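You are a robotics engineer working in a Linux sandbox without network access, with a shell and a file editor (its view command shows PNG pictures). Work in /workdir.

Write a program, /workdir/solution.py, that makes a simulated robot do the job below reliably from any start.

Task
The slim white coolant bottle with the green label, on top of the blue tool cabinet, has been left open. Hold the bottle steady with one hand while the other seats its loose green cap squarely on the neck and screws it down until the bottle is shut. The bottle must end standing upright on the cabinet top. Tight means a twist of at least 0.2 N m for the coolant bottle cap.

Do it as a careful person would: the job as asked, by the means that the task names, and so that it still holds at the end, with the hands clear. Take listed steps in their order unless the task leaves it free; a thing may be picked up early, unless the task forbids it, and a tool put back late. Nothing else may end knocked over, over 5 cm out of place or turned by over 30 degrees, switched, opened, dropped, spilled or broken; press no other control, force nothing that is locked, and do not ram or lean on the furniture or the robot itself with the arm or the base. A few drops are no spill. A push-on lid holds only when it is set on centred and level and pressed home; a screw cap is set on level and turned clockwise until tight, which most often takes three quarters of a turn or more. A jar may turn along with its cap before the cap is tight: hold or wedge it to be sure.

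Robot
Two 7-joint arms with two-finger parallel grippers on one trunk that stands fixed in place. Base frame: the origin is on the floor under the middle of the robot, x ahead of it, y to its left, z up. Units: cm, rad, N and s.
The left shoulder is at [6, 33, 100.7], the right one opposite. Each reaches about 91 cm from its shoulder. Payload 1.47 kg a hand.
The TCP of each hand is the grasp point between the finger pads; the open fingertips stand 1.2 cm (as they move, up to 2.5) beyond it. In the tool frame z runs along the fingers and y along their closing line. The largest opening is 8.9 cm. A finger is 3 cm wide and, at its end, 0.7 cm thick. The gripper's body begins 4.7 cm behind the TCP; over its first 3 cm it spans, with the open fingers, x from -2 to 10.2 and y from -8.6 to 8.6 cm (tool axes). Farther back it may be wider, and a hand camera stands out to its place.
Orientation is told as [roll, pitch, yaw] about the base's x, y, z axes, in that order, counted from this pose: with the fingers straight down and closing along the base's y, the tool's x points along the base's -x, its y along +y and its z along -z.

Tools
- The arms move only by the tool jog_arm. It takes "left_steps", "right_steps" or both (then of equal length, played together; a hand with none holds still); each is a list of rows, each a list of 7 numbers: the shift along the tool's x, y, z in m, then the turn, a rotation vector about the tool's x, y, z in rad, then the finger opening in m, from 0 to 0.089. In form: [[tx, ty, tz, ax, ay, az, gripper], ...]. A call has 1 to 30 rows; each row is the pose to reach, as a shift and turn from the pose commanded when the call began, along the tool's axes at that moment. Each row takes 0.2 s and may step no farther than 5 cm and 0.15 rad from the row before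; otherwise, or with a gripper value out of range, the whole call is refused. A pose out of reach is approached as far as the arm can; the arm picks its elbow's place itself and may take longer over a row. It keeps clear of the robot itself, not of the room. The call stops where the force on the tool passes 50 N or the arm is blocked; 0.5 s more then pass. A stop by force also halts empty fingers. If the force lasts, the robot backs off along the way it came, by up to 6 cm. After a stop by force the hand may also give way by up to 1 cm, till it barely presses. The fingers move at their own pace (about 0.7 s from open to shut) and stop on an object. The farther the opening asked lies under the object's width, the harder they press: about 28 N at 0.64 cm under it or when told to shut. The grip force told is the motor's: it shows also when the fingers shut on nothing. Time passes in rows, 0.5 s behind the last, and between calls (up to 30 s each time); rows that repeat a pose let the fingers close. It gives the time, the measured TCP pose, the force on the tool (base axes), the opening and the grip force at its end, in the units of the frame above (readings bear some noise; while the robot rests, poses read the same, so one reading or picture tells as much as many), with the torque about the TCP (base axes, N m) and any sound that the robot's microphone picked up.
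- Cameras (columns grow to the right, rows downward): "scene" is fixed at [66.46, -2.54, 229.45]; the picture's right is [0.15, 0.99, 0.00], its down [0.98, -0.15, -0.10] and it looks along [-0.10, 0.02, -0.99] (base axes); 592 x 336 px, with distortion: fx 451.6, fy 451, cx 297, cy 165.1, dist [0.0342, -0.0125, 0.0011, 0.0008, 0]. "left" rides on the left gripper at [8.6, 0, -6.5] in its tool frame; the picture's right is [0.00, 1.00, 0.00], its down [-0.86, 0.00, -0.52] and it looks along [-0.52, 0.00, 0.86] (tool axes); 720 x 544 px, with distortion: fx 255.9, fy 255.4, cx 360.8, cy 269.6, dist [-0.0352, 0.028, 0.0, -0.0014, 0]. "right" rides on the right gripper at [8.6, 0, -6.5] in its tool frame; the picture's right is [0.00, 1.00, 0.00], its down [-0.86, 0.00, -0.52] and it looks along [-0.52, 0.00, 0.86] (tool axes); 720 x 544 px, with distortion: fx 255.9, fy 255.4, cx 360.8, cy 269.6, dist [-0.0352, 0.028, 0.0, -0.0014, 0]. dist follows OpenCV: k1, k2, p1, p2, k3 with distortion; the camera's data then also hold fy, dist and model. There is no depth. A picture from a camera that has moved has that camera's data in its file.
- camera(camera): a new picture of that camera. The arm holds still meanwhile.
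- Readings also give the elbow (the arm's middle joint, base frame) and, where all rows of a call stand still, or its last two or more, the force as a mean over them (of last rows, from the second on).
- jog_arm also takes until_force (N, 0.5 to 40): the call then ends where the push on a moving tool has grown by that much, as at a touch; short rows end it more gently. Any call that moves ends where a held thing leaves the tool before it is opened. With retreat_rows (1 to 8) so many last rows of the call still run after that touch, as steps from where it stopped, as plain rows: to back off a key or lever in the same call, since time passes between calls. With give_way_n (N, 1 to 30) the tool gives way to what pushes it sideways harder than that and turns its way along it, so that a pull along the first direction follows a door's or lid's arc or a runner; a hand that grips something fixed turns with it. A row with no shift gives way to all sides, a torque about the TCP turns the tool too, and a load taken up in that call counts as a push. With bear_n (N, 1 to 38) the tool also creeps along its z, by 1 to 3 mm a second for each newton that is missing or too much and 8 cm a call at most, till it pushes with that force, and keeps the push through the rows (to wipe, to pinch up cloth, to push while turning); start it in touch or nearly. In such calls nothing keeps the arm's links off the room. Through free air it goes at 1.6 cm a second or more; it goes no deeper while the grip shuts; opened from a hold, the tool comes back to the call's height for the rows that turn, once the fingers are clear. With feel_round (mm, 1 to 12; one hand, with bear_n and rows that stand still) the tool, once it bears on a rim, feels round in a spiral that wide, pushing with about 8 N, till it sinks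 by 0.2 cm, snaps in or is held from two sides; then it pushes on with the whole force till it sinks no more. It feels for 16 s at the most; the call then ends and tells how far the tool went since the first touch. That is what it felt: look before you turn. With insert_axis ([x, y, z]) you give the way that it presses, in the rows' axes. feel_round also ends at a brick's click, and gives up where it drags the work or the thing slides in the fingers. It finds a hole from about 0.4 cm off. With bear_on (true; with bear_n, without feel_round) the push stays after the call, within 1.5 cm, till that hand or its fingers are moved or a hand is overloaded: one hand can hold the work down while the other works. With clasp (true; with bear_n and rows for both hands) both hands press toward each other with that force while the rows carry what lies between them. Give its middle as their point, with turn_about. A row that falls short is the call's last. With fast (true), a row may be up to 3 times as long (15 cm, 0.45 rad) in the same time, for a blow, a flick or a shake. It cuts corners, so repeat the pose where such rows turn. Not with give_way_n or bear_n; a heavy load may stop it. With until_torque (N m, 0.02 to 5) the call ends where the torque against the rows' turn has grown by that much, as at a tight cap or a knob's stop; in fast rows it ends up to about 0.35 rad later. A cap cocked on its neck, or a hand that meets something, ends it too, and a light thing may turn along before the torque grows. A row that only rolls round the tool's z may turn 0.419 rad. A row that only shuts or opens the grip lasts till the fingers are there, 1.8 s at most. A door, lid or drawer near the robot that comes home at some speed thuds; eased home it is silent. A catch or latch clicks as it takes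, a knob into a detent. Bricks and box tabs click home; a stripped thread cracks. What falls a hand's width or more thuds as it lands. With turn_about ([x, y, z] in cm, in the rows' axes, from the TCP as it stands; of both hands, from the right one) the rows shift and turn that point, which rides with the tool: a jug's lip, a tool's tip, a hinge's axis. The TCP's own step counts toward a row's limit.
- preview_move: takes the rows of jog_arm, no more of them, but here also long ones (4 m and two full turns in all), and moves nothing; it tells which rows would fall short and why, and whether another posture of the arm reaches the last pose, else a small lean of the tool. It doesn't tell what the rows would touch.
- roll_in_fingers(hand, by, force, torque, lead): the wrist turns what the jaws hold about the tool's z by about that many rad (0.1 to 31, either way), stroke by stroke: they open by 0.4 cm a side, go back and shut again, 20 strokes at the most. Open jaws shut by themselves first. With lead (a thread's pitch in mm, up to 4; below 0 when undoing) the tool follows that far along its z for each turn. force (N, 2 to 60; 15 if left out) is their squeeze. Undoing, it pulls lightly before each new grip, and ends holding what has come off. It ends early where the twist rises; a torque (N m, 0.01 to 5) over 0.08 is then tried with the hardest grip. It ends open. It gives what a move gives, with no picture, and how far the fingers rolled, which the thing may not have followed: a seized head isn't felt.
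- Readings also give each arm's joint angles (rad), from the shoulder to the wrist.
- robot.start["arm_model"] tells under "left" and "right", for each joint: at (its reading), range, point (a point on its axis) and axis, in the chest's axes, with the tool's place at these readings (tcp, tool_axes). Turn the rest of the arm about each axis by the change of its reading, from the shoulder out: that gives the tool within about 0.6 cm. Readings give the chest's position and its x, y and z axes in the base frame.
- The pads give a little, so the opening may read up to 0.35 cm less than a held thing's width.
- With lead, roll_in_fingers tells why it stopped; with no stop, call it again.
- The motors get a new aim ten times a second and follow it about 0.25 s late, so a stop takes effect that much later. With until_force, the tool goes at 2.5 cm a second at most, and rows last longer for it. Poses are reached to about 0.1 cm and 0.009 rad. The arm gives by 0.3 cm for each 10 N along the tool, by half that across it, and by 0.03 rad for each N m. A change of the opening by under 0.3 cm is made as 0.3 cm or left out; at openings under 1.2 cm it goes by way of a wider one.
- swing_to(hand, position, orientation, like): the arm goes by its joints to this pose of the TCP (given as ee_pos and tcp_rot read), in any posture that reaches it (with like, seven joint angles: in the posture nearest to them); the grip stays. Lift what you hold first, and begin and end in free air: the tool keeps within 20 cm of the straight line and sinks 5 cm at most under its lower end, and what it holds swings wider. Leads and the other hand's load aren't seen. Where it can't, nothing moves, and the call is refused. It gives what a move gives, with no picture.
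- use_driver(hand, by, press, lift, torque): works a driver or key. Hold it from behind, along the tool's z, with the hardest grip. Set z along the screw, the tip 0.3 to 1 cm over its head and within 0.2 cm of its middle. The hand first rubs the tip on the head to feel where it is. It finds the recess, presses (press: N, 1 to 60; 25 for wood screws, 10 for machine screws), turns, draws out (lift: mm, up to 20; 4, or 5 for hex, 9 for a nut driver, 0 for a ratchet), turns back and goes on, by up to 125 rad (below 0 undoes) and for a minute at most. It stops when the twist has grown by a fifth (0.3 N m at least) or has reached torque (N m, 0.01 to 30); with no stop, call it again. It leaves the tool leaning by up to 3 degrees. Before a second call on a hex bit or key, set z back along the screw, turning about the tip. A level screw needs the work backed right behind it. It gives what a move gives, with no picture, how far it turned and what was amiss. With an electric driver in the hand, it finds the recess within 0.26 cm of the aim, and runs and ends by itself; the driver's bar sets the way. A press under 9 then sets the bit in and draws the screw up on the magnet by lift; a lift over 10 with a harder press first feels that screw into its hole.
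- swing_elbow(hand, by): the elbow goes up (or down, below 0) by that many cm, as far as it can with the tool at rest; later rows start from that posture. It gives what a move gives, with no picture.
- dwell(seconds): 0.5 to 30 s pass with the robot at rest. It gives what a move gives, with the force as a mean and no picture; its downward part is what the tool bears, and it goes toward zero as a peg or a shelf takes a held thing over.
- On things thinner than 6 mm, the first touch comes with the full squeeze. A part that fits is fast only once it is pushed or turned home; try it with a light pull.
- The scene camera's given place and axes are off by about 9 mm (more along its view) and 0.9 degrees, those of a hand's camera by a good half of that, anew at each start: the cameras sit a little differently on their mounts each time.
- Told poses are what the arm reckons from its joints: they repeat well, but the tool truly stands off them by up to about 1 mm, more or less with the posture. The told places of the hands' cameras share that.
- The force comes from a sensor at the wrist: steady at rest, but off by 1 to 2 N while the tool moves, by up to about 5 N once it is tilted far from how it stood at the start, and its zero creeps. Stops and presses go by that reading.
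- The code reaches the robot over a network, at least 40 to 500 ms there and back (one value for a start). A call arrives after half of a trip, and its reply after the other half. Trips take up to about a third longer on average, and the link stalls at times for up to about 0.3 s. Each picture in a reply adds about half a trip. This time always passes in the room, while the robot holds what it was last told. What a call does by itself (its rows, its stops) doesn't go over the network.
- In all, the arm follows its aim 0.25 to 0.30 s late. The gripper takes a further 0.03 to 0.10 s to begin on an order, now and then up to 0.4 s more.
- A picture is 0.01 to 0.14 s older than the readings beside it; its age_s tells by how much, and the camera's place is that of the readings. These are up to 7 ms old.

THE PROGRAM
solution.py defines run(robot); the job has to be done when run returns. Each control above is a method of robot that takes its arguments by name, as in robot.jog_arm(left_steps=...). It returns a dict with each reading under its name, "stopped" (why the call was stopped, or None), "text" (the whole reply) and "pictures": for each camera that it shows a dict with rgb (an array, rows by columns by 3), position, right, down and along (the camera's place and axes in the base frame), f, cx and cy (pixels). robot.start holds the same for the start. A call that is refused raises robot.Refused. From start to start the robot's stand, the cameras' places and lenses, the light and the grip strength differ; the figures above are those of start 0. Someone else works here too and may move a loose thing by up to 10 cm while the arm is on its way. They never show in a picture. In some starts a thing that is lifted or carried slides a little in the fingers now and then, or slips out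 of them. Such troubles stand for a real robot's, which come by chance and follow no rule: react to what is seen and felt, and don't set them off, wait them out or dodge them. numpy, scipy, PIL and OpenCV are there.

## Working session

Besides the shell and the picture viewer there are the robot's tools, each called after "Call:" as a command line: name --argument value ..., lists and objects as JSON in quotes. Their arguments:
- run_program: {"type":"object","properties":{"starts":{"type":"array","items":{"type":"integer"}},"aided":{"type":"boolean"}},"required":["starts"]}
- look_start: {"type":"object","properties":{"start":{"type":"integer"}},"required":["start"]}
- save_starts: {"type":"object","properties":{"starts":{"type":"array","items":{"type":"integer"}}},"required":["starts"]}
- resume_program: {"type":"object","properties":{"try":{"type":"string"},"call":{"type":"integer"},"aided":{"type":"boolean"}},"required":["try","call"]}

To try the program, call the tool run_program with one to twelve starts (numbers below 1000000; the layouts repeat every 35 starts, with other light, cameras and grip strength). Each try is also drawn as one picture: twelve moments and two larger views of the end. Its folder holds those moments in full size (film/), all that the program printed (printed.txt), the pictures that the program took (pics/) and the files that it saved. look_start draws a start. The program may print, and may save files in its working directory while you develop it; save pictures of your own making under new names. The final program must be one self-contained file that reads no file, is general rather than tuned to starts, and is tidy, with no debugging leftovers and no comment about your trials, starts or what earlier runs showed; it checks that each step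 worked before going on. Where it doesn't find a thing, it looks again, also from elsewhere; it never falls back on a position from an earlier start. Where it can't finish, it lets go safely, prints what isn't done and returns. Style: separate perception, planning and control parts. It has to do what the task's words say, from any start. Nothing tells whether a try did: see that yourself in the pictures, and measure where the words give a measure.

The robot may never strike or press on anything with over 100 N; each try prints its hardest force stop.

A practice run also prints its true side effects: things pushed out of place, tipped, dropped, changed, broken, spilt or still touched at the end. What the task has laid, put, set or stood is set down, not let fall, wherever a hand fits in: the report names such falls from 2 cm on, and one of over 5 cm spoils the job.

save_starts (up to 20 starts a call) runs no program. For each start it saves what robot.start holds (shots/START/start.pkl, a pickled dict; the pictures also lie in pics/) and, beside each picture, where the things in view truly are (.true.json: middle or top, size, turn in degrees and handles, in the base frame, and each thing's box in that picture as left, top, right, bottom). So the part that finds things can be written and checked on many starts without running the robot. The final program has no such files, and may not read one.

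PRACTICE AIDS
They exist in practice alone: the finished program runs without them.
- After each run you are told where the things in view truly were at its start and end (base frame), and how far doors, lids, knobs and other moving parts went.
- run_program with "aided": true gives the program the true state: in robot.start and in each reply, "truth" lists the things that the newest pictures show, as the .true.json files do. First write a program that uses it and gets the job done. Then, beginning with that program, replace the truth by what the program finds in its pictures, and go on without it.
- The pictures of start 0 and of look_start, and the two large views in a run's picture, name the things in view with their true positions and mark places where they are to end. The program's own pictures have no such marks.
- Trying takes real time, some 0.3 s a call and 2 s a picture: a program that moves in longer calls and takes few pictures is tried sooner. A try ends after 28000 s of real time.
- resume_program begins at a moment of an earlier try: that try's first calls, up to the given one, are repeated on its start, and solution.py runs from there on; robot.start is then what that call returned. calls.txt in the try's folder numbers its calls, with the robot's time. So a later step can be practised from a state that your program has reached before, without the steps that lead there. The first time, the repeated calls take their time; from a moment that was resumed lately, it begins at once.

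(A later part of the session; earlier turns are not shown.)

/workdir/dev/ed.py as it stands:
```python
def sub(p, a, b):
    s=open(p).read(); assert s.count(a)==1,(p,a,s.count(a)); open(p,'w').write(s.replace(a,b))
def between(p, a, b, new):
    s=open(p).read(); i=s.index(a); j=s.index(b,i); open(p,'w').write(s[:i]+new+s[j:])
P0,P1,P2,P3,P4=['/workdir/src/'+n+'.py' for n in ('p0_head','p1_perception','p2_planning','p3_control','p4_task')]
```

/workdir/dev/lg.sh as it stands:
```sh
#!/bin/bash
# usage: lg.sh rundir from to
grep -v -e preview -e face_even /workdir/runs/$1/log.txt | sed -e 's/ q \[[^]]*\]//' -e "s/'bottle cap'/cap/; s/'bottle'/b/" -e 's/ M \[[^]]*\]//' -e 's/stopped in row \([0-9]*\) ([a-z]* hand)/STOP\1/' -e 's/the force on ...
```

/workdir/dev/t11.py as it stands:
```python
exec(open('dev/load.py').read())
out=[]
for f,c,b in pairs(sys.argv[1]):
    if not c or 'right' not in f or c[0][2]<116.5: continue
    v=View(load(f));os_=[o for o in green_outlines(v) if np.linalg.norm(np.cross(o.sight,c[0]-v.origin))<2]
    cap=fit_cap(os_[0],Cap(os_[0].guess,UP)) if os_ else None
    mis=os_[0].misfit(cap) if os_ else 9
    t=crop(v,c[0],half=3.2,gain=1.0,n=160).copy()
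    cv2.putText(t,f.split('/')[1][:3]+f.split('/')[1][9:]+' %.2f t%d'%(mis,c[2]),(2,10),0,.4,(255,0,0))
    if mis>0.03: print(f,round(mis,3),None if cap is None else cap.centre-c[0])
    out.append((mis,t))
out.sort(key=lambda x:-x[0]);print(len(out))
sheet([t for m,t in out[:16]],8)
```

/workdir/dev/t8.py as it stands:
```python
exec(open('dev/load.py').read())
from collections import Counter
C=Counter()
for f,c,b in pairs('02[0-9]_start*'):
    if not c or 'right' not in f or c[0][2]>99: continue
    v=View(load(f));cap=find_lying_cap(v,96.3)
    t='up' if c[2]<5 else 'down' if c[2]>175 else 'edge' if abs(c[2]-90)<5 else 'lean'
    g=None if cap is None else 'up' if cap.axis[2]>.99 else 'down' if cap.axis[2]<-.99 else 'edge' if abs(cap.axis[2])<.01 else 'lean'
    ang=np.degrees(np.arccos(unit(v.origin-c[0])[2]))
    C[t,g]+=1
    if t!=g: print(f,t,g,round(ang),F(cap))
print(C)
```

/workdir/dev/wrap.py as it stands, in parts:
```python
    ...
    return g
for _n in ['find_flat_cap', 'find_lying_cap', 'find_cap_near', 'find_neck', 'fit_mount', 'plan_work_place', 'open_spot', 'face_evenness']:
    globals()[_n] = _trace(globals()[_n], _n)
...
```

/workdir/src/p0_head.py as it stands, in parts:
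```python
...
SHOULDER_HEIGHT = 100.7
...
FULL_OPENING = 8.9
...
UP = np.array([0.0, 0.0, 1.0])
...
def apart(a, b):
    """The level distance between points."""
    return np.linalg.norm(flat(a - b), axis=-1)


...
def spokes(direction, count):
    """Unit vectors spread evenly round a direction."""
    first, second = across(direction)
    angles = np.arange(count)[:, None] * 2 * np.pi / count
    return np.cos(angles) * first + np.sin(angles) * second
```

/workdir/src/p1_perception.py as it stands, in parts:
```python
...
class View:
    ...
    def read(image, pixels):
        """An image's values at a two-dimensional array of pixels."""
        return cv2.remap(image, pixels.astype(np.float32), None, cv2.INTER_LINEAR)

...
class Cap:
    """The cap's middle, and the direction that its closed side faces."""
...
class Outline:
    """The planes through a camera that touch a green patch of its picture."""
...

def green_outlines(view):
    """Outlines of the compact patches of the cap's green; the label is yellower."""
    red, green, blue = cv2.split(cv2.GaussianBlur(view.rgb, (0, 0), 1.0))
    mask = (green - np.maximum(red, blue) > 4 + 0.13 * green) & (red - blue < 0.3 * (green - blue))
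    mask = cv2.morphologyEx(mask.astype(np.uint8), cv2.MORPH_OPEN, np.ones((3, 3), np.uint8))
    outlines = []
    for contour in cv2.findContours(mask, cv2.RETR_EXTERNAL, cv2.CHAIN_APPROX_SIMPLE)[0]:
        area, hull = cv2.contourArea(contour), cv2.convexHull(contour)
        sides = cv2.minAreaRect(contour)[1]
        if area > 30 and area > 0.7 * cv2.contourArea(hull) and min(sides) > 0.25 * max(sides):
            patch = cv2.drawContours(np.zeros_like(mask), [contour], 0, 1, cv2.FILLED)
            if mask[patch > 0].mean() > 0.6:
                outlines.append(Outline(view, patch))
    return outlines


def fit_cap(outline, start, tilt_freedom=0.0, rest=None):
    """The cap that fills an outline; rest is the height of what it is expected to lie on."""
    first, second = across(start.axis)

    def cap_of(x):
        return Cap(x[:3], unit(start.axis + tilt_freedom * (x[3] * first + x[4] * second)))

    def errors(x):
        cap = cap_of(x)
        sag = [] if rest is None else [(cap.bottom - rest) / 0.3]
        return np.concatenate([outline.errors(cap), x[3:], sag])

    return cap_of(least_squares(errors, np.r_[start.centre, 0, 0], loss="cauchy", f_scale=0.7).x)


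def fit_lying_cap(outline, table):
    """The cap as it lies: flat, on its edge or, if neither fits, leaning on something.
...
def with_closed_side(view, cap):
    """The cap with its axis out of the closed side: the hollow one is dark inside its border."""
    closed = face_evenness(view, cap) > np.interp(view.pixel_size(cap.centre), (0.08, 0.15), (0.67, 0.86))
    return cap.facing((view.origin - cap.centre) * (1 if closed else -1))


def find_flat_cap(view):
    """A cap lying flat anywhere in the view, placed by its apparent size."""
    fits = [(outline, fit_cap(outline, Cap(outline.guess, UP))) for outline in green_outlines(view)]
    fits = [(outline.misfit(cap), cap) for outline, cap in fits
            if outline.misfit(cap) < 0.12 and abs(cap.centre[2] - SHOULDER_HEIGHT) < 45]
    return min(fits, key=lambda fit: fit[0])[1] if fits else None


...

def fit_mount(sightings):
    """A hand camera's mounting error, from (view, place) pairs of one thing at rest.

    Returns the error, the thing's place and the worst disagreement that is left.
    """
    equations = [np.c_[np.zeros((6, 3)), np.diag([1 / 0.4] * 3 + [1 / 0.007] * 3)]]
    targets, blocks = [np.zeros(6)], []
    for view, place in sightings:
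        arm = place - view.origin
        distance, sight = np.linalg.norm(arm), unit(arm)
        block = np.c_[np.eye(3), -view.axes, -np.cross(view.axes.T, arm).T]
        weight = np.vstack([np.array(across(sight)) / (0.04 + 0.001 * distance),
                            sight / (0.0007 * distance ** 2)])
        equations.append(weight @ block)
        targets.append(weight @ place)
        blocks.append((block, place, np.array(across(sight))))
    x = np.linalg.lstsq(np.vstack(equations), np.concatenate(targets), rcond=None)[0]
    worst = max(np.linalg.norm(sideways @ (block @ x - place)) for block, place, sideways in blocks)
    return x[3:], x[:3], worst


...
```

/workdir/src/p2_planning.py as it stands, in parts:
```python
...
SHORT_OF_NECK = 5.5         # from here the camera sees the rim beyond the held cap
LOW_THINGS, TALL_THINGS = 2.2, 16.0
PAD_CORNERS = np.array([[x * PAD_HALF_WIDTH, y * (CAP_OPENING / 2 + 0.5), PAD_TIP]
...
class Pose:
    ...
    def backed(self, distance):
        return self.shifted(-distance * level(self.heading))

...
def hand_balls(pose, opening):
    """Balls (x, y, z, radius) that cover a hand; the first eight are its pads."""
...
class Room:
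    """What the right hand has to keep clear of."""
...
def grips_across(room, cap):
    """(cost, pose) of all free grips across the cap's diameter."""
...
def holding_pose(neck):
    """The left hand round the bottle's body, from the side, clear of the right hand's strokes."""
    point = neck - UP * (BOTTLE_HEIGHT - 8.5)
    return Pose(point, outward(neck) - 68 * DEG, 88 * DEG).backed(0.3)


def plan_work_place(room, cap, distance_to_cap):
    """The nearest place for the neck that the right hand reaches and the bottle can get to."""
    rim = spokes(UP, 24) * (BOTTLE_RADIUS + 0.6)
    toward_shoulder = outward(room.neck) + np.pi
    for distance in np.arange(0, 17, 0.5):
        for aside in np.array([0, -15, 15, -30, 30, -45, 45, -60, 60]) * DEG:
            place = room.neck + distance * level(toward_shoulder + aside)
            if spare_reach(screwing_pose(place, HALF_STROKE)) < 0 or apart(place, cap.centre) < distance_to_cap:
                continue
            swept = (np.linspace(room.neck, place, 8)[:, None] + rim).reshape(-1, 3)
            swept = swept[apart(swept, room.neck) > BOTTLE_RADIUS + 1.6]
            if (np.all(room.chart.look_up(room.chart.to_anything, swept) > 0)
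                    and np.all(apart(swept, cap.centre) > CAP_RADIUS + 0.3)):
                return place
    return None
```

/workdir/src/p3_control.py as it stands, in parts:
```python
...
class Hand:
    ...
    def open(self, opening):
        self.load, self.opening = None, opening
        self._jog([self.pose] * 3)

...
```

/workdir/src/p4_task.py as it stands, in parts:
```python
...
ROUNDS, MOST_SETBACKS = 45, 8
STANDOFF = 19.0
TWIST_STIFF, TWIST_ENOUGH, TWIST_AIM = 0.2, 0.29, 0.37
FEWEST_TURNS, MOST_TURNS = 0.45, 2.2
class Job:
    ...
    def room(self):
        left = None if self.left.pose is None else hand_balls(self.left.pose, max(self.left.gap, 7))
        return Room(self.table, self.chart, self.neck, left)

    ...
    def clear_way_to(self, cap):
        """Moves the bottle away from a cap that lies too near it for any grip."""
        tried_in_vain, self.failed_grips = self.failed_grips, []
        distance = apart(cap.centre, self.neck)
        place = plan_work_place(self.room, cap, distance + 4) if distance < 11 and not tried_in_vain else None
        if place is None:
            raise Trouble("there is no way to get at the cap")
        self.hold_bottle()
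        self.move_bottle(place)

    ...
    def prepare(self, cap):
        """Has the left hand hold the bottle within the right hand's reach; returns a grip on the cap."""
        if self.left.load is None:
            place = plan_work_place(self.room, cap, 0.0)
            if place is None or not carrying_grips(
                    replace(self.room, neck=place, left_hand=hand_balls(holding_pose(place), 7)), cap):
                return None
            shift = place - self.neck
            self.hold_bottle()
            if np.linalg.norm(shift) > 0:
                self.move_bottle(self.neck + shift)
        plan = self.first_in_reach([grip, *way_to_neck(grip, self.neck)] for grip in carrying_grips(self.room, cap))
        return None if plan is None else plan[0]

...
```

View /workdir/dev/m.png

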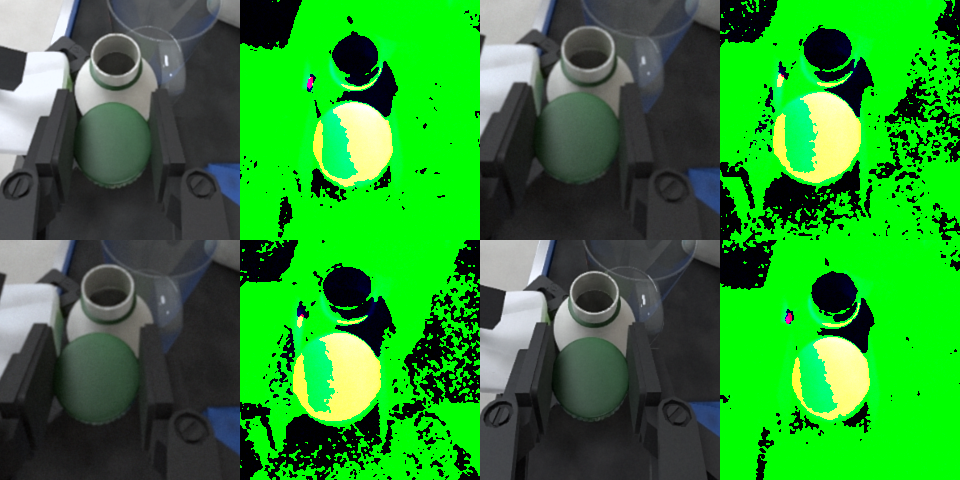

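```bash
cd /workdir && python3 - <<'EOF'
exec(open('dev/ed.py').read())
between(P1,'def green_outlines(','def fit_cap(','''def green_outlines(view):
    """Outlines of the compact patches of the cap's green, deep or paled by a sheen; the label is yellower."""
    red, green, blue = cv2.split(cv2.GaussianBlur(view.rgb, (0, 0), 1.0))
    outlines = []
    for share in (0.13, 0.05):
        mask = (green - np.maximum(red, blue) > 4 + share * green) & (red - blue < 0.3 * (green - blue))
        mask = cv2.morphologyEx(mask.astype(np.uint8), cv2.MORPH_OPEN, np.ones((3, 3), np.uint8))
        for contour in cv2.findContours(mask, cv2.RETR_EXTERNAL, cv2.CHAIN_APPROX_SIMPLE)[0]:
            area, hull = cv2.contourArea(contour), cv2.convexHull(contour)
            sides = cv2.minAreaRect(contour)[1]
            if area > 30 and area > 0.7 * cv2.contourArea(hull) and min(sides) > 0.25 * max(sides):
                patch = cv2.drawContours(np.zeros_like(mask), [contour], 0, 1, cv2.FILLED)
                if mask[patch > 0].mean() > 0.6:
                    outlines.append(Outline(view, patch))
    return outlines


''')
between(P1,'def find_flat_cap(','def fit_mount(','''def best_cap(view, fit, tolerance, plausible):
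    """Of the caps that fit makes of a view's green patches, the plausible one that fits best."""
    caps = [(outline, fit(outline)) for outline in green_outlines(view)]
    caps = [(outline.misfit(cap), cap) for outline, cap in caps if plausible(cap)]
    misfit, cap = min(caps, key=lambda entry: entry[0], default=(np.inf, None))
    return cap if misfit < tolerance else None


def find_flat_cap(view):
    """A cap lying flat anywhere in the view, placed by its apparent size."""
    return best_cap(view, lambda outline: fit_cap(outline, Cap(outline.guess, UP)), 0.12,
                    lambda cap: abs(cap.centre[2] - SHOULDER_HEIGHT) < 45)


def find_lying_cap(view, table, tolerance=0.1):
    """The cap on the cabinet top, or on something low that lies there."""
    found = best_cap(view, lambda outline: fit_lying_cap(outline, table), tolerance,
                     lambda cap: abs(cap.bottom - table) < 6)
    return None if found is None else with_closed_side(view, found)


def find_cap_near(view, expected, within, tilt_freedom=0.0):
    """The cap, where it is expected to be, in about the expected attitude."""
    return best_cap(view, lambda outline: fit_cap(outline, Cap(outline.guess, expected.axis), tilt_freedom), 0.1,
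                    lambda cap: np.linalg.norm(cap.centre - expected.centre) < within)


''')
between(P2,'def plan_work_place(','''    rim = spokes(UP, 24)''','''def bottle_places(room, cap):
    """Places for the neck, nearest first, that the right hand reaches and the bottle can get to.

    Only ways toward the robot are seen well enough: clear things farther back don't show in the chart.
    """
''')
sub(P2,' < 0 or apart(place, cap.centre) < distance_to_cap:',' < 0:')
sub(P2,'''                return place
    return None
''','''                yield place


def place_aside(room, cap):
    """A place for the bottle that lets the right hand get at a cap which lies close beside it."""
    for place in bottle_places(room, cap):
        if apart(place, cap.centre) > apart(room.neck, cap.centre) + 3:
            waiting_hand = hand_balls(holding_pose(place).backed(STANDOFF), FULL_OPENING)
            if any(cost < 1.0 for cost, _ in grips_across(Room(room.table, None, place, waiting_hand), cap)):
                return place
    return None
''')
sub(P2,'LOW_THINGS, TALL_THINGS','STANDOFF = 19.0             # where the left hand waits, short of the bottle\nLOW_THINGS, TALL_THINGS')
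sub(P4,'STANDOFF = 19.0\n','')
sub(P4,'''        distance = apart(cap.centre, self.neck)
        place = plan_work_place(self.room, cap, distance + 4) if distance < 11 and not tried_in_vain else None
''','''        place = place_aside(self.room, cap) if apart(cap.centre, self.neck) < 11 and not tried_in_vain else None
''')
sub(P4,'place = plan_work_place(self.room, cap, 0.0)','place = next(bottle_places(self.room, cap), None)')
sub('dev/wrap.py',"'plan_work_place'","'place_aside'")
EOF
python3 dev/t11.py '02[0-9]_*'; python3 dev/t8.py;  dev/lg.sh 022_start35 1 900 | awk '/injected/{f=1} f' | grep -e 'pic r' -e PRINT -e '^>take' -e '^>make' -e '= find_[lc]' | sed -e 's/(b, [^)]*) //' | cut -c1-120 | head -24
```

```text
runs/020_start12/pics/052_right.png 0.119 [-0.15  0.53 -1.17]
runs/020_start12/pics/054_right.png 0.079 [-0.13  0.43 -1.06]
runs/020_start14/pics/040_right.png 0.041 [ 0.15  0.84 -0.04]
runs/022_start32/pics/038_right.png 0.042 [-0.3   0.14 -0.63]
runs/022_start32/pics/040_right.png 0.047 [-0.28  0.14 -0.69]
runs/022_start38/pics/040_right.png 0.04 [-0.78  0.67  0.75]
runs/022_start38/pics/042_right.png 0.04 [-0.76  0.69  0.72]
runs/022_start38/pics/064_right.png 0.049 [-0.82  0.68  0.76]
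runs/022_start38/pics/083_right.png 0.039 [-0.77  0.68  0.57]
33
runs/022_start35/pics/063_right.png up None 27 None
runs/022_start35/pics/065_right.png up None 27 None
runs/022_start35/pics/068_right.png up None 27 None
runs/022_start35/pics/070_right.png up None 27 None
runs/022_start35/pics/073_right.png up None 27 None
runs/022_start35/pics/075_right.png up None 27 None
runs/022_start36/pics/055_right.png lean up 5 C([60.83 -5.87 97.79] [0. 0. 1.])
runs/022_start36/pics/057_right.png lean up 14 C([60.7  -5.89 97.9 ] [0. 0. 1.])
runs/022_start36/pics/061_right.png lean up 19 C([60.7  -6.01 97.4 ] [0. 0. 1.])
runs/022_start39/pics/056_right.png down None 32 None
runs/022_start39/pics/062_right.png down None 32 None
runs/022_start39/pics/065_right.png down None 25 None
runs/022_start39/pics/067_right.png down None 37 None
runs/022_start39/pics/069_right.png down None 13 None
runs/022_start39/pics/084_right.png down None 23 None
runs/022_start39/pics/086_right.png down None 23 None
runs/022_start39/pics/089_right.png down None 23 None
runs/022_start39/pics/091_right.png down None 23 None
runs/022_start39/pics/094_right.png down None 23 None
runs/022_start39/pics/096_right.png down None 23 None
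runs/022_start39/pics/105_right.png down None 30 None
runs/022_start39/pics/108_right.png down None 14 None
runs/022_start39/pics/112_right.png down None 34 None
runs/022_start39/pics/115_right.png down None 24 None
runs/022_start39/pics/117_right.png down None 42 None
runs/022_start39/pics/119_right.png down None 16 None
runs/022_start39/pics/139_right.png down None 30 None
runs/022_start39/pics/141_right.png down None 30 None
runs/022_start39/pics/150_right.png down None 37 None
Counter({('up', 'up'): 409, ('down', 'down'): 96, ('edge', 'edge'): 38, ('down', None): 20, ('up', None): 6, ('lean', 'up'): 3})
PRINT Setback: injected cloth.
 #36 pic right (cap, [72.4, -13.4, 98.8], 144.0, 0)
 = find_lying_cap C([ 73.43 -13.53 96.68] [0. 0. 1.])
 #38 pic right (cap, [72.4, -13.4, 98.8], 144.0, 0)
 = find_lying_cap C([ 72.68 -13.3 96.73] [0. 0. 1.])
>make_ready C([ 72.68 -13.3 96.73] [0. 0. 1.])
 #43 pic right (cap, [72.4, -13.4, 98.8], 144.0, 0)
 = find_lying_cap C([ 72.72 -13.26 96.69] [0. 0. 1.])
>make_ready C([ 72.72 -13.26 96.69] [0. 0. 1.])
>take_cap C([ 72.72 -13.26 96.69] [0. 0. 1.]) P([ 72.17 -13.43 98.9 ] h16 l45 r0)
 #46 pic right (cap, [72.4, -13.4, 98.8], 144.0, 0)
PRINT Setback: the cap is not where it was.
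 #48 pic right (cap, [72.4, -13.4, 98.8], 144.0, 0)
 = find_lying_cap C([ 72.68 -13.26 96.69] [0. 0. 1.])
 #50 pic right (cap, [72.4, -13.4, 98.8], 144.0, 0)
 = find_lying_cap C([ 72.24 -13.42 98.39] [0. 0. 1.])
 #53 pic right (cap, [72.4, -13.4, 98.8], 144.0, 0)
 #55 pic right (cap, [72.4, -13.4, 98.8], 144.0, 0)
 #57 pic right (cap, [72.4, -13.4, 98.8], 144.0, 0)
 #59 pic right (cap, [72.4, -13.4, 98.8], 144.0, 0)
 #61 pic right (cap, [72.4, -13.4, 98.8], 144.0, 0)
 #63 pic right (cap, [72.4, -13.4, 98.8], 144.0, 0)
>take_cap C([ 72.24 -13.42 98.39] [0. 0. 1.]) P([ 71.81 -14.14 100.37] h59 l60 r0)
 #66 pic right (cap, [72.4, -13.4, 98.8], 144.0, 0)
```

```bash
cd /workdir && ls && wc -l src/*.py && cat build.sh && cat src/p0_head.py src/p1_perception.py
```

```text
__pycache__
build.sh
dev
pics
runs
shots
solution.py
src
start0
   83 src/p0_head.py
  358 src/p1_perception.py
  360 src/p2_planning.py
  141 src/p3_control.py
  496 src/p4_task.py
 1438 total
#!/bin/bash
cd /workdir; cat src/p0_head.py src/p1_perception.py src/p2_planning.py src/p3_control.py src/p4_task.py "$@" > solution.py; python3 -m py_compile solution.py
"""Seat the loose green cap on the open coolant bottle and screw it tight.

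The left hand holds the bottle; the right hand, leaning outward, handles the cap.
Lengths are in cm, angles in rad, forces in N and twists in N m, in the base frame.
"""
from collections import Counter
from contextlib import suppress
from dataclasses import dataclass, replace
from itertools import islice

import cv2
import numpy as np
from scipy.optimize import least_squares
from scipy.spatial.transform import Rotation

# The things.
CAP_RADIUS, CAP_HEIGHT, CAP_ROUNDING = 1.9, 1.6, 0.1
BOTTLE_RADIUS, BOTTLE_HEIGHT = 3.6, 19.8
RIM_RADIUS = 1.53
RING_RADIUS, RING_BELOW_RIM = 1.85, 2.2
SEAT_DEPTH, THREAD_PITCH = 0.9, 0.4

# The robot.
SHOULDER_HEIGHT = 100.7
RIGHT_SHOULDER = np.array([6.0, -33.0, SHOULDER_HEIGHT])
CAMERA_AXES = np.array([[0, 1, 0], [-0.856, 0, -0.518], [-0.518, 0, 0.856]]).T
FULL_OPENING = 8.9
PAD_HALF_WIDTH, PAD_TIP = 1.47, 2.3
TCP_TO_WRIST, WRIST_OFFSET, WRIST_REACH = 24.7, 7.6, 63.0

UP = np.array([0.0, 0.0, 1.0])
DEG = np.pi / 180


class Trouble(Exception):
    """A step did not work."""


class OutOfReach(Trouble):
    """An arm fell short of a pose."""


def unit(vector):
    return vector / np.linalg.norm(vector, axis=-1, keepdims=True)


def level(angle):
    """The level unit vector(s) at this azimuth."""
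    return np.stack([np.cos(angle), np.sin(angle), np.zeros_like(angle)], axis=-1)


def azimuth(vector):
    return float(np.arctan2(vector[1], vector[0]))


def flat(vector):
    return vector * np.array([1.0, 1.0, 0.0])


def apart(a, b):
    """The level distance between points."""
    return np.linalg.norm(flat(a - b), axis=-1)


def wrapped(angle):
    return (angle + np.pi) % (2 * np.pi) - np.pi


def turning(rotation_vector):
    return Rotation.from_rotvec(rotation_vector).as_matrix()


def across(direction):
    """Two unit vectors square to a direction and to each other."""
    first = unit(np.cross(direction, np.eye(3)[np.argmin(np.abs(direction))]))
    return first, np.cross(direction, first)


def spokes(direction, count):
    """Unit vectors spread evenly round a direction."""
    first, second = across(direction)
    angles = np.arange(count)[:, None] * 2 * np.pi / count
    return np.cos(angles) * first + np.sin(angles) * second


# --------------------------------------------------------------------------------------
# Perception
# --------------------------------------------------------------------------------------

class View:
    """A picture with its camera; mount corrects the camera's place and axes."""

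    def __init__(self, picture, mount=np.zeros(6)):
        told = np.column_stack([picture["right"], picture["down"], picture["along"]])
        told = Rotation.from_matrix(told).as_matrix()
        self.origin = np.asarray(picture["position"], float) + told @ mount[:3]
        self.axes = told @ turning(mount[3:])
        self.focal = np.array([picture["f"], picture.get("fy", picture["f"])], float)
        self.middle = np.array([picture["cx"], picture["cy"]], float)
        self.lens = np.asarray(picture.get("dist", np.zeros(5)), float)
        self.rgb = self._balanced(np.asarray(picture["rgb"], np.float32)[..., :3])
        self.light = self.rgb.mean(axis=2)
        self.green = self.rgb[..., 1] - (self.rgb[..., 0] + self.rgb[..., 2]) / 2

    @staticmethod
    def _balanced(rgb):
        """Takes the colour cast out, by the bright, pale parts of the picture."""
        pixels = rgb[::4, ::4].reshape(-1, 3)
        top = pixels.max(axis=1)
        pale = pixels[(top > 90) & (top < 250) & (pixels.min(axis=1) > 0.7 * top)]
        if len(pale) < 100:
            return rgb
        cast = np.median(pale, axis=0)
        return rgb * (cast.mean() / cast)

    def _distorted(self, xy):
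        k1, k2, p1, p2, k3 = self.lens
        x, y = xy[..., 0], xy[..., 1]
        r2 = np.minimum(x * x + y * y, 4.0)
        gain = 1 + r2 * (k1 + r2 * (k2 + r2 * k3))
        return np.stack([x * gain + 2 * p1 * x * y + p2 * (r2 + 2 * x * x),
                         y * gain + 2 * p2 * x * y + p1 * (r2 + 2 * y * y)], axis=-1)

    def project(self, points):
        local = (points - self.origin) @ self.axes
        xy = np.clip(local[..., :2] / np.maximum(local[..., 2:], 1e-3), -10, 10)
        return self._distorted(xy) * self.focal + self.middle

    def rays(self, pixels):
        seen = (np.asarray(pixels, float) - self.middle) / self.focal
        xy = seen.copy()
        for _ in range(12):
            xy += seen - self._distorted(xy)
        return unit(np.concatenate([xy, np.ones_like(xy[..., :1])], axis=-1) @ self.axes.T)

    def pixel_size(self, point):
        return np.linalg.norm(point - self.origin) / self.focal[0]

    def slid_to(self, point, height):
        """The point at that height on the same line of sight."""
        return self.origin + (point - self.origin) * (height - self.origin[2]) / (point[2] - self.origin[2])

    @staticmethod
    def read(image, pixels):
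        """An image's values at a two-dimensional array of pixels."""
        return cv2.remap(image, pixels.astype(np.float32), None, cv2.INTER_LINEAR)

    def sample(self, image, points):
        return self.read(image, self.project(points))


def level_grid(centre, half_width, step):
    """Points of a level square round centre; rows run along y, columns along x."""
    ticks = np.arange(-round(half_width / step), round(half_width / step) + 1) * step
    x, y = np.meshgrid(ticks, ticks)
    return centre + np.stack([x, y, np.zeros_like(x)], axis=-1)


@dataclass(frozen=True)
class Cap:
    """The cap's middle, and the direction that its closed side faces."""
    centre: np.ndarray
    axis: np.ndarray

    def extent(self, directions):
        """How far the cap stands out from its middle along unit vectors."""
        along = np.abs(directions @ self.axis)
        return ((CAP_RADIUS - CAP_ROUNDING) * np.sqrt(np.maximum(1 - along ** 2, 0))
                + (CAP_HEIGHT / 2 - CAP_ROUNDING) * along + CAP_ROUNDING)

    def facing(self, direction):
        """With that one of its two sides as the closed one which faces more this way."""
        return Cap(self.centre, self.axis if self.axis @ direction > 0 else -self.axis)

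    @property
    def bottom(self):
        return self.centre[2] - self.extent(UP)

    @property
    def upright(self):
        return self.axis[2] > 0.9


class Outline:
    """The planes through a camera that touch a green patch of its picture."""

    def __init__(self, view, patch):
        self.view = view
        rows, columns = np.nonzero(patch)
        middle = np.array([columns.mean(), rows.mean()])
        self.sight = view.rays(middle)
        edge = view.rays(self._edge(view.green, patch, middle))
        sides = spokes(self.sight, 48)
        widths = ((edge / (edge @ self.sight)[:, None]) @ sides.T).max(axis=0)
        self.normals = unit(sides - widths[:, None] * self.sight)
        self.guess = view.origin + self.sight * CAP_RADIUS / np.median(widths)

    @staticmethod
    def _edge(green, patch, middle):
        """Pixels round the patch where the green has fallen by half."""
        ways = level(np.arange(96) * 2 * np.pi / 96)[:, None, :2]
        span = np.arange(0, 2.0 * np.sqrt(patch.sum()), 0.5)
        inside = View.read(patch.astype(np.float32), middle + ways * span[:, None]) > 0.5
        rough = np.where(inside, span, 0).max(axis=1)
        steps = np.arange(-3.0, 3.01, 0.25)
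        radii = rough[:, None] + steps
        values = View.read(cv2.GaussianBlur(green, (0, 0), 0.6), middle + ways * radii[..., None])
        half = (values[:, :4].mean(axis=1) + values[:, -3:].mean(axis=1)) / 2
        fine = radii[:, 0] + 0.25 * ((values > half[:, None]).sum(axis=1) - 0.5)
        fine = np.median([np.roll(fine, shift) for shift in range(-2, 3)], axis=0)
        return middle + ways[:, 0] * fine[:, None]

    def errors(self, cap):
        """By how many pixels a cap would stand out past each plane."""
        over = self.normals @ (cap.centre - self.view.origin) + cap.extent(self.normals)
        return over / self.view.pixel_size(cap.centre)

    def misfit(self, cap):
        """The typical error in cm."""
        return np.percentile(np.abs(self.errors(cap)), 75) * self.view.pixel_size(cap.centre)


def green_outlines(view):
    """Outlines of the compact patches of the cap's green, deep or paled by a sheen; the label is yellower."""
    red, green, blue = cv2.split(cv2.GaussianBlur(view.rgb, (0, 0), 1.0))
    outlines = []
    for share in (0.13, 0.05):
        mask = (green - np.maximum(red, blue) > 4 + share * green) & (red - blue < 0.3 * (green - blue))
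        mask = cv2.morphologyEx(mask.astype(np.uint8), cv2.MORPH_OPEN, np.ones((3, 3), np.uint8))
        for contour in cv2.findContours(mask, cv2.RETR_EXTERNAL, cv2.CHAIN_APPROX_SIMPLE)[0]:
            area, hull = cv2.contourArea(contour), cv2.convexHull(contour)
            sides = cv2.minAreaRect(contour)[1]
            if area > 30 and area > 0.7 * cv2.contourArea(hull) and min(sides) > 0.25 * max(sides):
                patch = cv2.drawContours(np.zeros_like(mask), [contour], 0, 1, cv2.FILLED)
                if mask[patch > 0].mean() > 0.6:
                    outlines.append(Outline(view, patch))
    return outlines


def fit_cap(outline, start, tilt_freedom=0.0, rest=None):
    """The cap that fills an outline; rest is the height of what it is expected to lie on."""
    first, second = across(start.axis)

    def cap_of(x):
        return Cap(x[:3], unit(start.axis + tilt_freedom * (x[3] * first + x[4] * second)))

    def errors(x):
        cap = cap_of(x)
        sag = [] if rest is None else [(cap.bottom - rest) / 0.3]
        return np.concatenate([outline.errors(cap), x[3:], sag])

    return cap_of(least_squares(errors, np.r_[start.centre, 0, 0], loss="cauchy", f_scale=0.7).x)


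def fit_lying_cap(outline, table):
    """The cap as it lies: flat, on its edge or, if neither fits, leaning on something.

    A cap and its mirror image in the line of sight have one outline, so the likelier way wins a tie.
    """
    seed = outline.view.slid_to(outline.guess, table + 1.4)
    lying = fit_cap(outline, Cap(seed, UP), rest=table)
    edgewise = min((fit_cap(outline, Cap(seed, axis), rest=table)
                    for axis in level(np.arange(0, 180, 30) * DEG)), key=outline.misfit)
    leaning = fit_cap(outline, edgewise, 0.3, table)
    if abs(leaning.axis[2]) < 0.35:
        edgewise = fit_cap(outline, Cap(leaning.centre, unit(flat(leaning.axis))), rest=table)
    ways = ((lying, 0.0), (edgewise, 0.03), (leaning, 0.06))
    return min(ways, key=lambda way: outline.misfit(way[0]) + way[1])[0]


def face_evenness(view, cap):
    """The inside's darkest shade over the border's, on the face that the view shows."""
    normal = cap.axis * np.sign(cap.axis @ (view.origin - cap.centre))
    face, ways = cap.centre + normal * CAP_HEIGHT / 2, spokes(normal, 36)
    shade = cv2.GaussianBlur(view.rgb[..., 1], (0, 0), 0.7)

    def band(fractions):
        return view.sample(shade, face + ways[:, None] * CAP_RADIUS * fractions[:, None])

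    inside, border = band(np.linspace(0.1, 0.72, 10)), band(np.linspace(0.82, 0.94, 4)).max(axis=1)
    return float(np.percentile(inside, 10) / max(np.percentile(border, 25), 1))


def with_closed_side(view, cap):
    """The cap with its axis out of the closed side: the hollow one is dark inside its border."""
    closed = face_evenness(view, cap) > np.interp(view.pixel_size(cap.centre), (0.08, 0.15), (0.67, 0.86))
    return cap.facing((view.origin - cap.centre) * (1 if closed else -1))


def best_cap(view, fit, tolerance, plausible):
    """Of the caps that fit makes of a view's green patches, the plausible one that fits best."""
    caps = [(outline, fit(outline)) for outline in green_outlines(view)]
    caps = [(outline.misfit(cap), cap) for outline, cap in caps if plausible(cap)]
    misfit, cap = min(caps, key=lambda entry: entry[0], default=(np.inf, None))
    return cap if misfit < tolerance else None


def find_flat_cap(view):
    """A cap lying flat anywhere in the view, placed by its apparent size."""
    return best_cap(view, lambda outline: fit_cap(outline, Cap(outline.guess, UP)), 0.12,
                    lambda cap: abs(cap.centre[2] - SHOULDER_HEIGHT) < 45)


def find_lying_cap(view, table, tolerance=0.1):
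    """The cap on the cabinet top, or on something low that lies there."""
    found = best_cap(view, lambda outline: fit_lying_cap(outline, table), tolerance,
                     lambda cap: abs(cap.bottom - table) < 6)
    return None if found is None else with_closed_side(view, found)


def find_cap_near(view, expected, within, tilt_freedom=0.0):
    """The cap, where it is expected to be, in about the expected attitude."""
    return best_cap(view, lambda outline: fit_cap(outline, Cap(outline.guess, expected.axis), tilt_freedom), 0.1,
                    lambda cap: np.linalg.norm(cap.centre - expected.centre) < within)


def fit_mount(sightings):
    """A hand camera's mounting error, from (view, place) pairs of one thing at rest.

    Returns the error, the thing's place and the worst disagreement that is left.
    """
    equations = [np.c_[np.zeros((6, 3)), np.diag([1 / 0.4] * 3 + [1 / 0.007] * 3)]]
    targets, blocks = [np.zeros(6)], []
    for view, place in sightings:
        arm = place - view.origin
        distance, sight = np.linalg.norm(arm), unit(arm)
        block = np.c_[np.eye(3), -view.axes, -np.cross(view.axes.T, arm).T]
        weight = np.vstack([np.array(across(sight)) / (0.04 + 0.001 * distance),
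                            sight / (0.0007 * distance ** 2)])
        equations.append(weight @ block)
        targets.append(weight @ place)
        blocks.append((block, place, np.array(across(sight))))
    x = np.linalg.lstsq(np.vstack(equations), np.concatenate(targets), rcond=None)[0]
    worst = max(np.linalg.norm(sideways @ (block @ x - place)) for block, place, sideways in blocks)
    return x[3:], x[:3], worst


def find_neck(view, near, half_width):
    """The middle of the bottle's rim, at the height of near: a bright circle over a green ring."""
    step = 0.1
    gap = max(0.3, 2.5 * view.pixel_size(near))
    margin = int((RIM_RADIUS + gap) / step) + 2
    grid = level_grid(near, half_width + margin * step, step)
    light = np.log(view.sample(cv2.GaussianBlur(view.light, (0, 0), 0.5), grid) + 20)
    size = len(grid) - 2 * margin

    def shifted(offset):
        column, row = margin + np.rint(offset[:2] / step).astype(int)
        return light[row:row + size, column:column + size]

    ways = spokes(UP, 24)
    score = sum(np.clip(shifted(way * RIM_RADIUS) - shifted(way * (RIM_RADIUS - gap)), -0.3, 0.2)
                + np.clip(shifted(way * RIM_RADIUS) - shifted(way * (RIM_RADIUS + gap)), -0.15, 0.1)
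                for way in ways) / len(ways)
    for _ in range(5):
        row, column = np.unravel_index(np.argmax(score), score.shape)
        if score[row, column] < 0.1:
            break
        rim = fit_rim(view, grid[row + margin, column + margin])
        if rim is not None and ring_contrast(view, rim) > 4:
            return rim
        cv2.circle(score, (int(column), int(row)), 10, 0, cv2.FILLED)
    return None


def fit_rim(view, centre):
    """Centres a circle on the bright crest of the rim."""
    ways = spokes(UP, 48)
    offsets = np.linspace(-0.4, 0.4, 41)
    spread = max(0.14, 1.5 * view.pixel_size(centre))
    light = cv2.GaussianBlur(view.light, (0, 0), 0.6)
    for _ in range(3):
        def profile(shift):
            return view.sample(light, centre + ways[:, None] * (RIM_RADIUS + offsets + shift)[:, None])

        crest = 2 * profile(0) - profile(-spread) - profile(spread)
        clear = crest.max(axis=1) > 6
        if clear.sum() < 0.6 * len(ways):
            return None
        found = offsets[crest.argmax(axis=1)][clear]
        model = np.c_[ways[clear, :2], np.ones(clear.sum())]
        fit = least_squares(lambda x: model @ x - found, np.zeros(3), loss="cauchy", f_scale=0.04)
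        centre = centre + np.r_[fit.x[:2], 0]
    return centre if abs(fit.x[2]) < 0.2 and np.median(np.abs(fit.fun)) < 0.08 else None


def ring_contrast(view, rim):
    """How much greener than the bottle the ring under a rim is, on the camera's side."""
    ways = level(azimuth(view.origin - rim) + np.linspace(-1.3, 1.3, 15))
    radii = RING_RADIUS + np.linspace(-0.6, 0.6, 13)
    green = view.sample(view.green, rim - UP * RING_BELOW_RIM + ways[:, None] * radii[:, None])
    return float(np.percentile(green.max(axis=1) - np.median(green, axis=1), 60))


class Chart:
    """The cabinet top round a cap: where the mat is bare, and where low and tall things are."""
    STEP, HALF_WIDTH = 0.5, 40.0

    def __init__(self, view, cap, table, own_hand):
        self.points = level_grid(flat(cap.centre) + UP * table, self.HALF_WIDTH, self.STEP)
        pixels = view.project(self.points)
        rgb = view.read(cv2.GaussianBlur(view.rgb, (0, 0), 1.0), pixels)
        seen = view.read(self._unhidden(view, own_hand), pixels) > 0.99
        light, top = rgb.mean(axis=2), rgb.max(axis=2)
        coloured = top - rgb.min(axis=2) > 8 + 0.3 * top
        from_cap = apart(self.points, cap.centre)
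        the_cap = (from_cap < 5) & self._grown(rgb[..., 1] > 1.15 * rgb[..., ::2].max(axis=2) + 3)
        shade = np.percentile(light[seen & ~coloured & (from_cap < 14)], 35)
        bare = the_cap | (seen & ~coloured & (light < 1.6 * shade + 10))
        bare = cv2.morphologyEx(bare.astype(np.uint8), cv2.MORPH_OPEN, np.ones((3, 3), np.uint8))
        labels = cv2.connectedComponents(bare, connectivity=4)[1]
        mat = labels == np.argmax(np.bincount(labels[(from_cap < 14) & (bare > 0)], minlength=2)[1:]) + 1
        hull = cv2.convexHull(np.argwhere(mat)[:, ::-1].astype(np.int32))
        cabinet = cv2.fillConvexPoly(np.zeros_like(bare), hull, 1) > 0
        tall = (cabinet & seen & ~coloured & ~mat).astype(np.uint8)
        tall = cv2.morphologyEx(tall, cv2.MORPH_OPEN, np.ones((5, 5), np.uint8))
        self.to_anything = self._distances(mat)
        self.to_tall = self._distances(tall == 0)

    @staticmethod
    def _unhidden(view, balls):
        image = np.ones(view.light.shape, np.float32)
        for *centre, radius in balls:
            depth = (centre - view.origin) @ view.axes[:, 2]
            if depth > 1.5 * radius:
                middle = np.rint(view.project(np.array(centre))).astype(int)
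                cv2.circle(image, middle.tolist(), int((radius + 0.6) * view.focal[0] / depth), 0, -1)
        image[int(0.9 * len(image)):] = 0
        return image

    @staticmethod
    def _grown(mask):
        return cv2.dilate(mask.astype(np.uint8), np.ones((3, 3), np.uint8)) > 0

    def _distances(self, free):
        return np.minimum(cv2.distanceTransform(free.astype(np.uint8), cv2.DIST_L2, 5), 99) * self.STEP

    def look_up(self, distances, points):
        cells = np.rint((points[..., :2] - self.points[0, 0, :2]) / self.STEP).astype(int)
        cells = np.clip(cells, 0, len(distances) - 1)
        return distances[cells[..., 1], cells[..., 0]]
```

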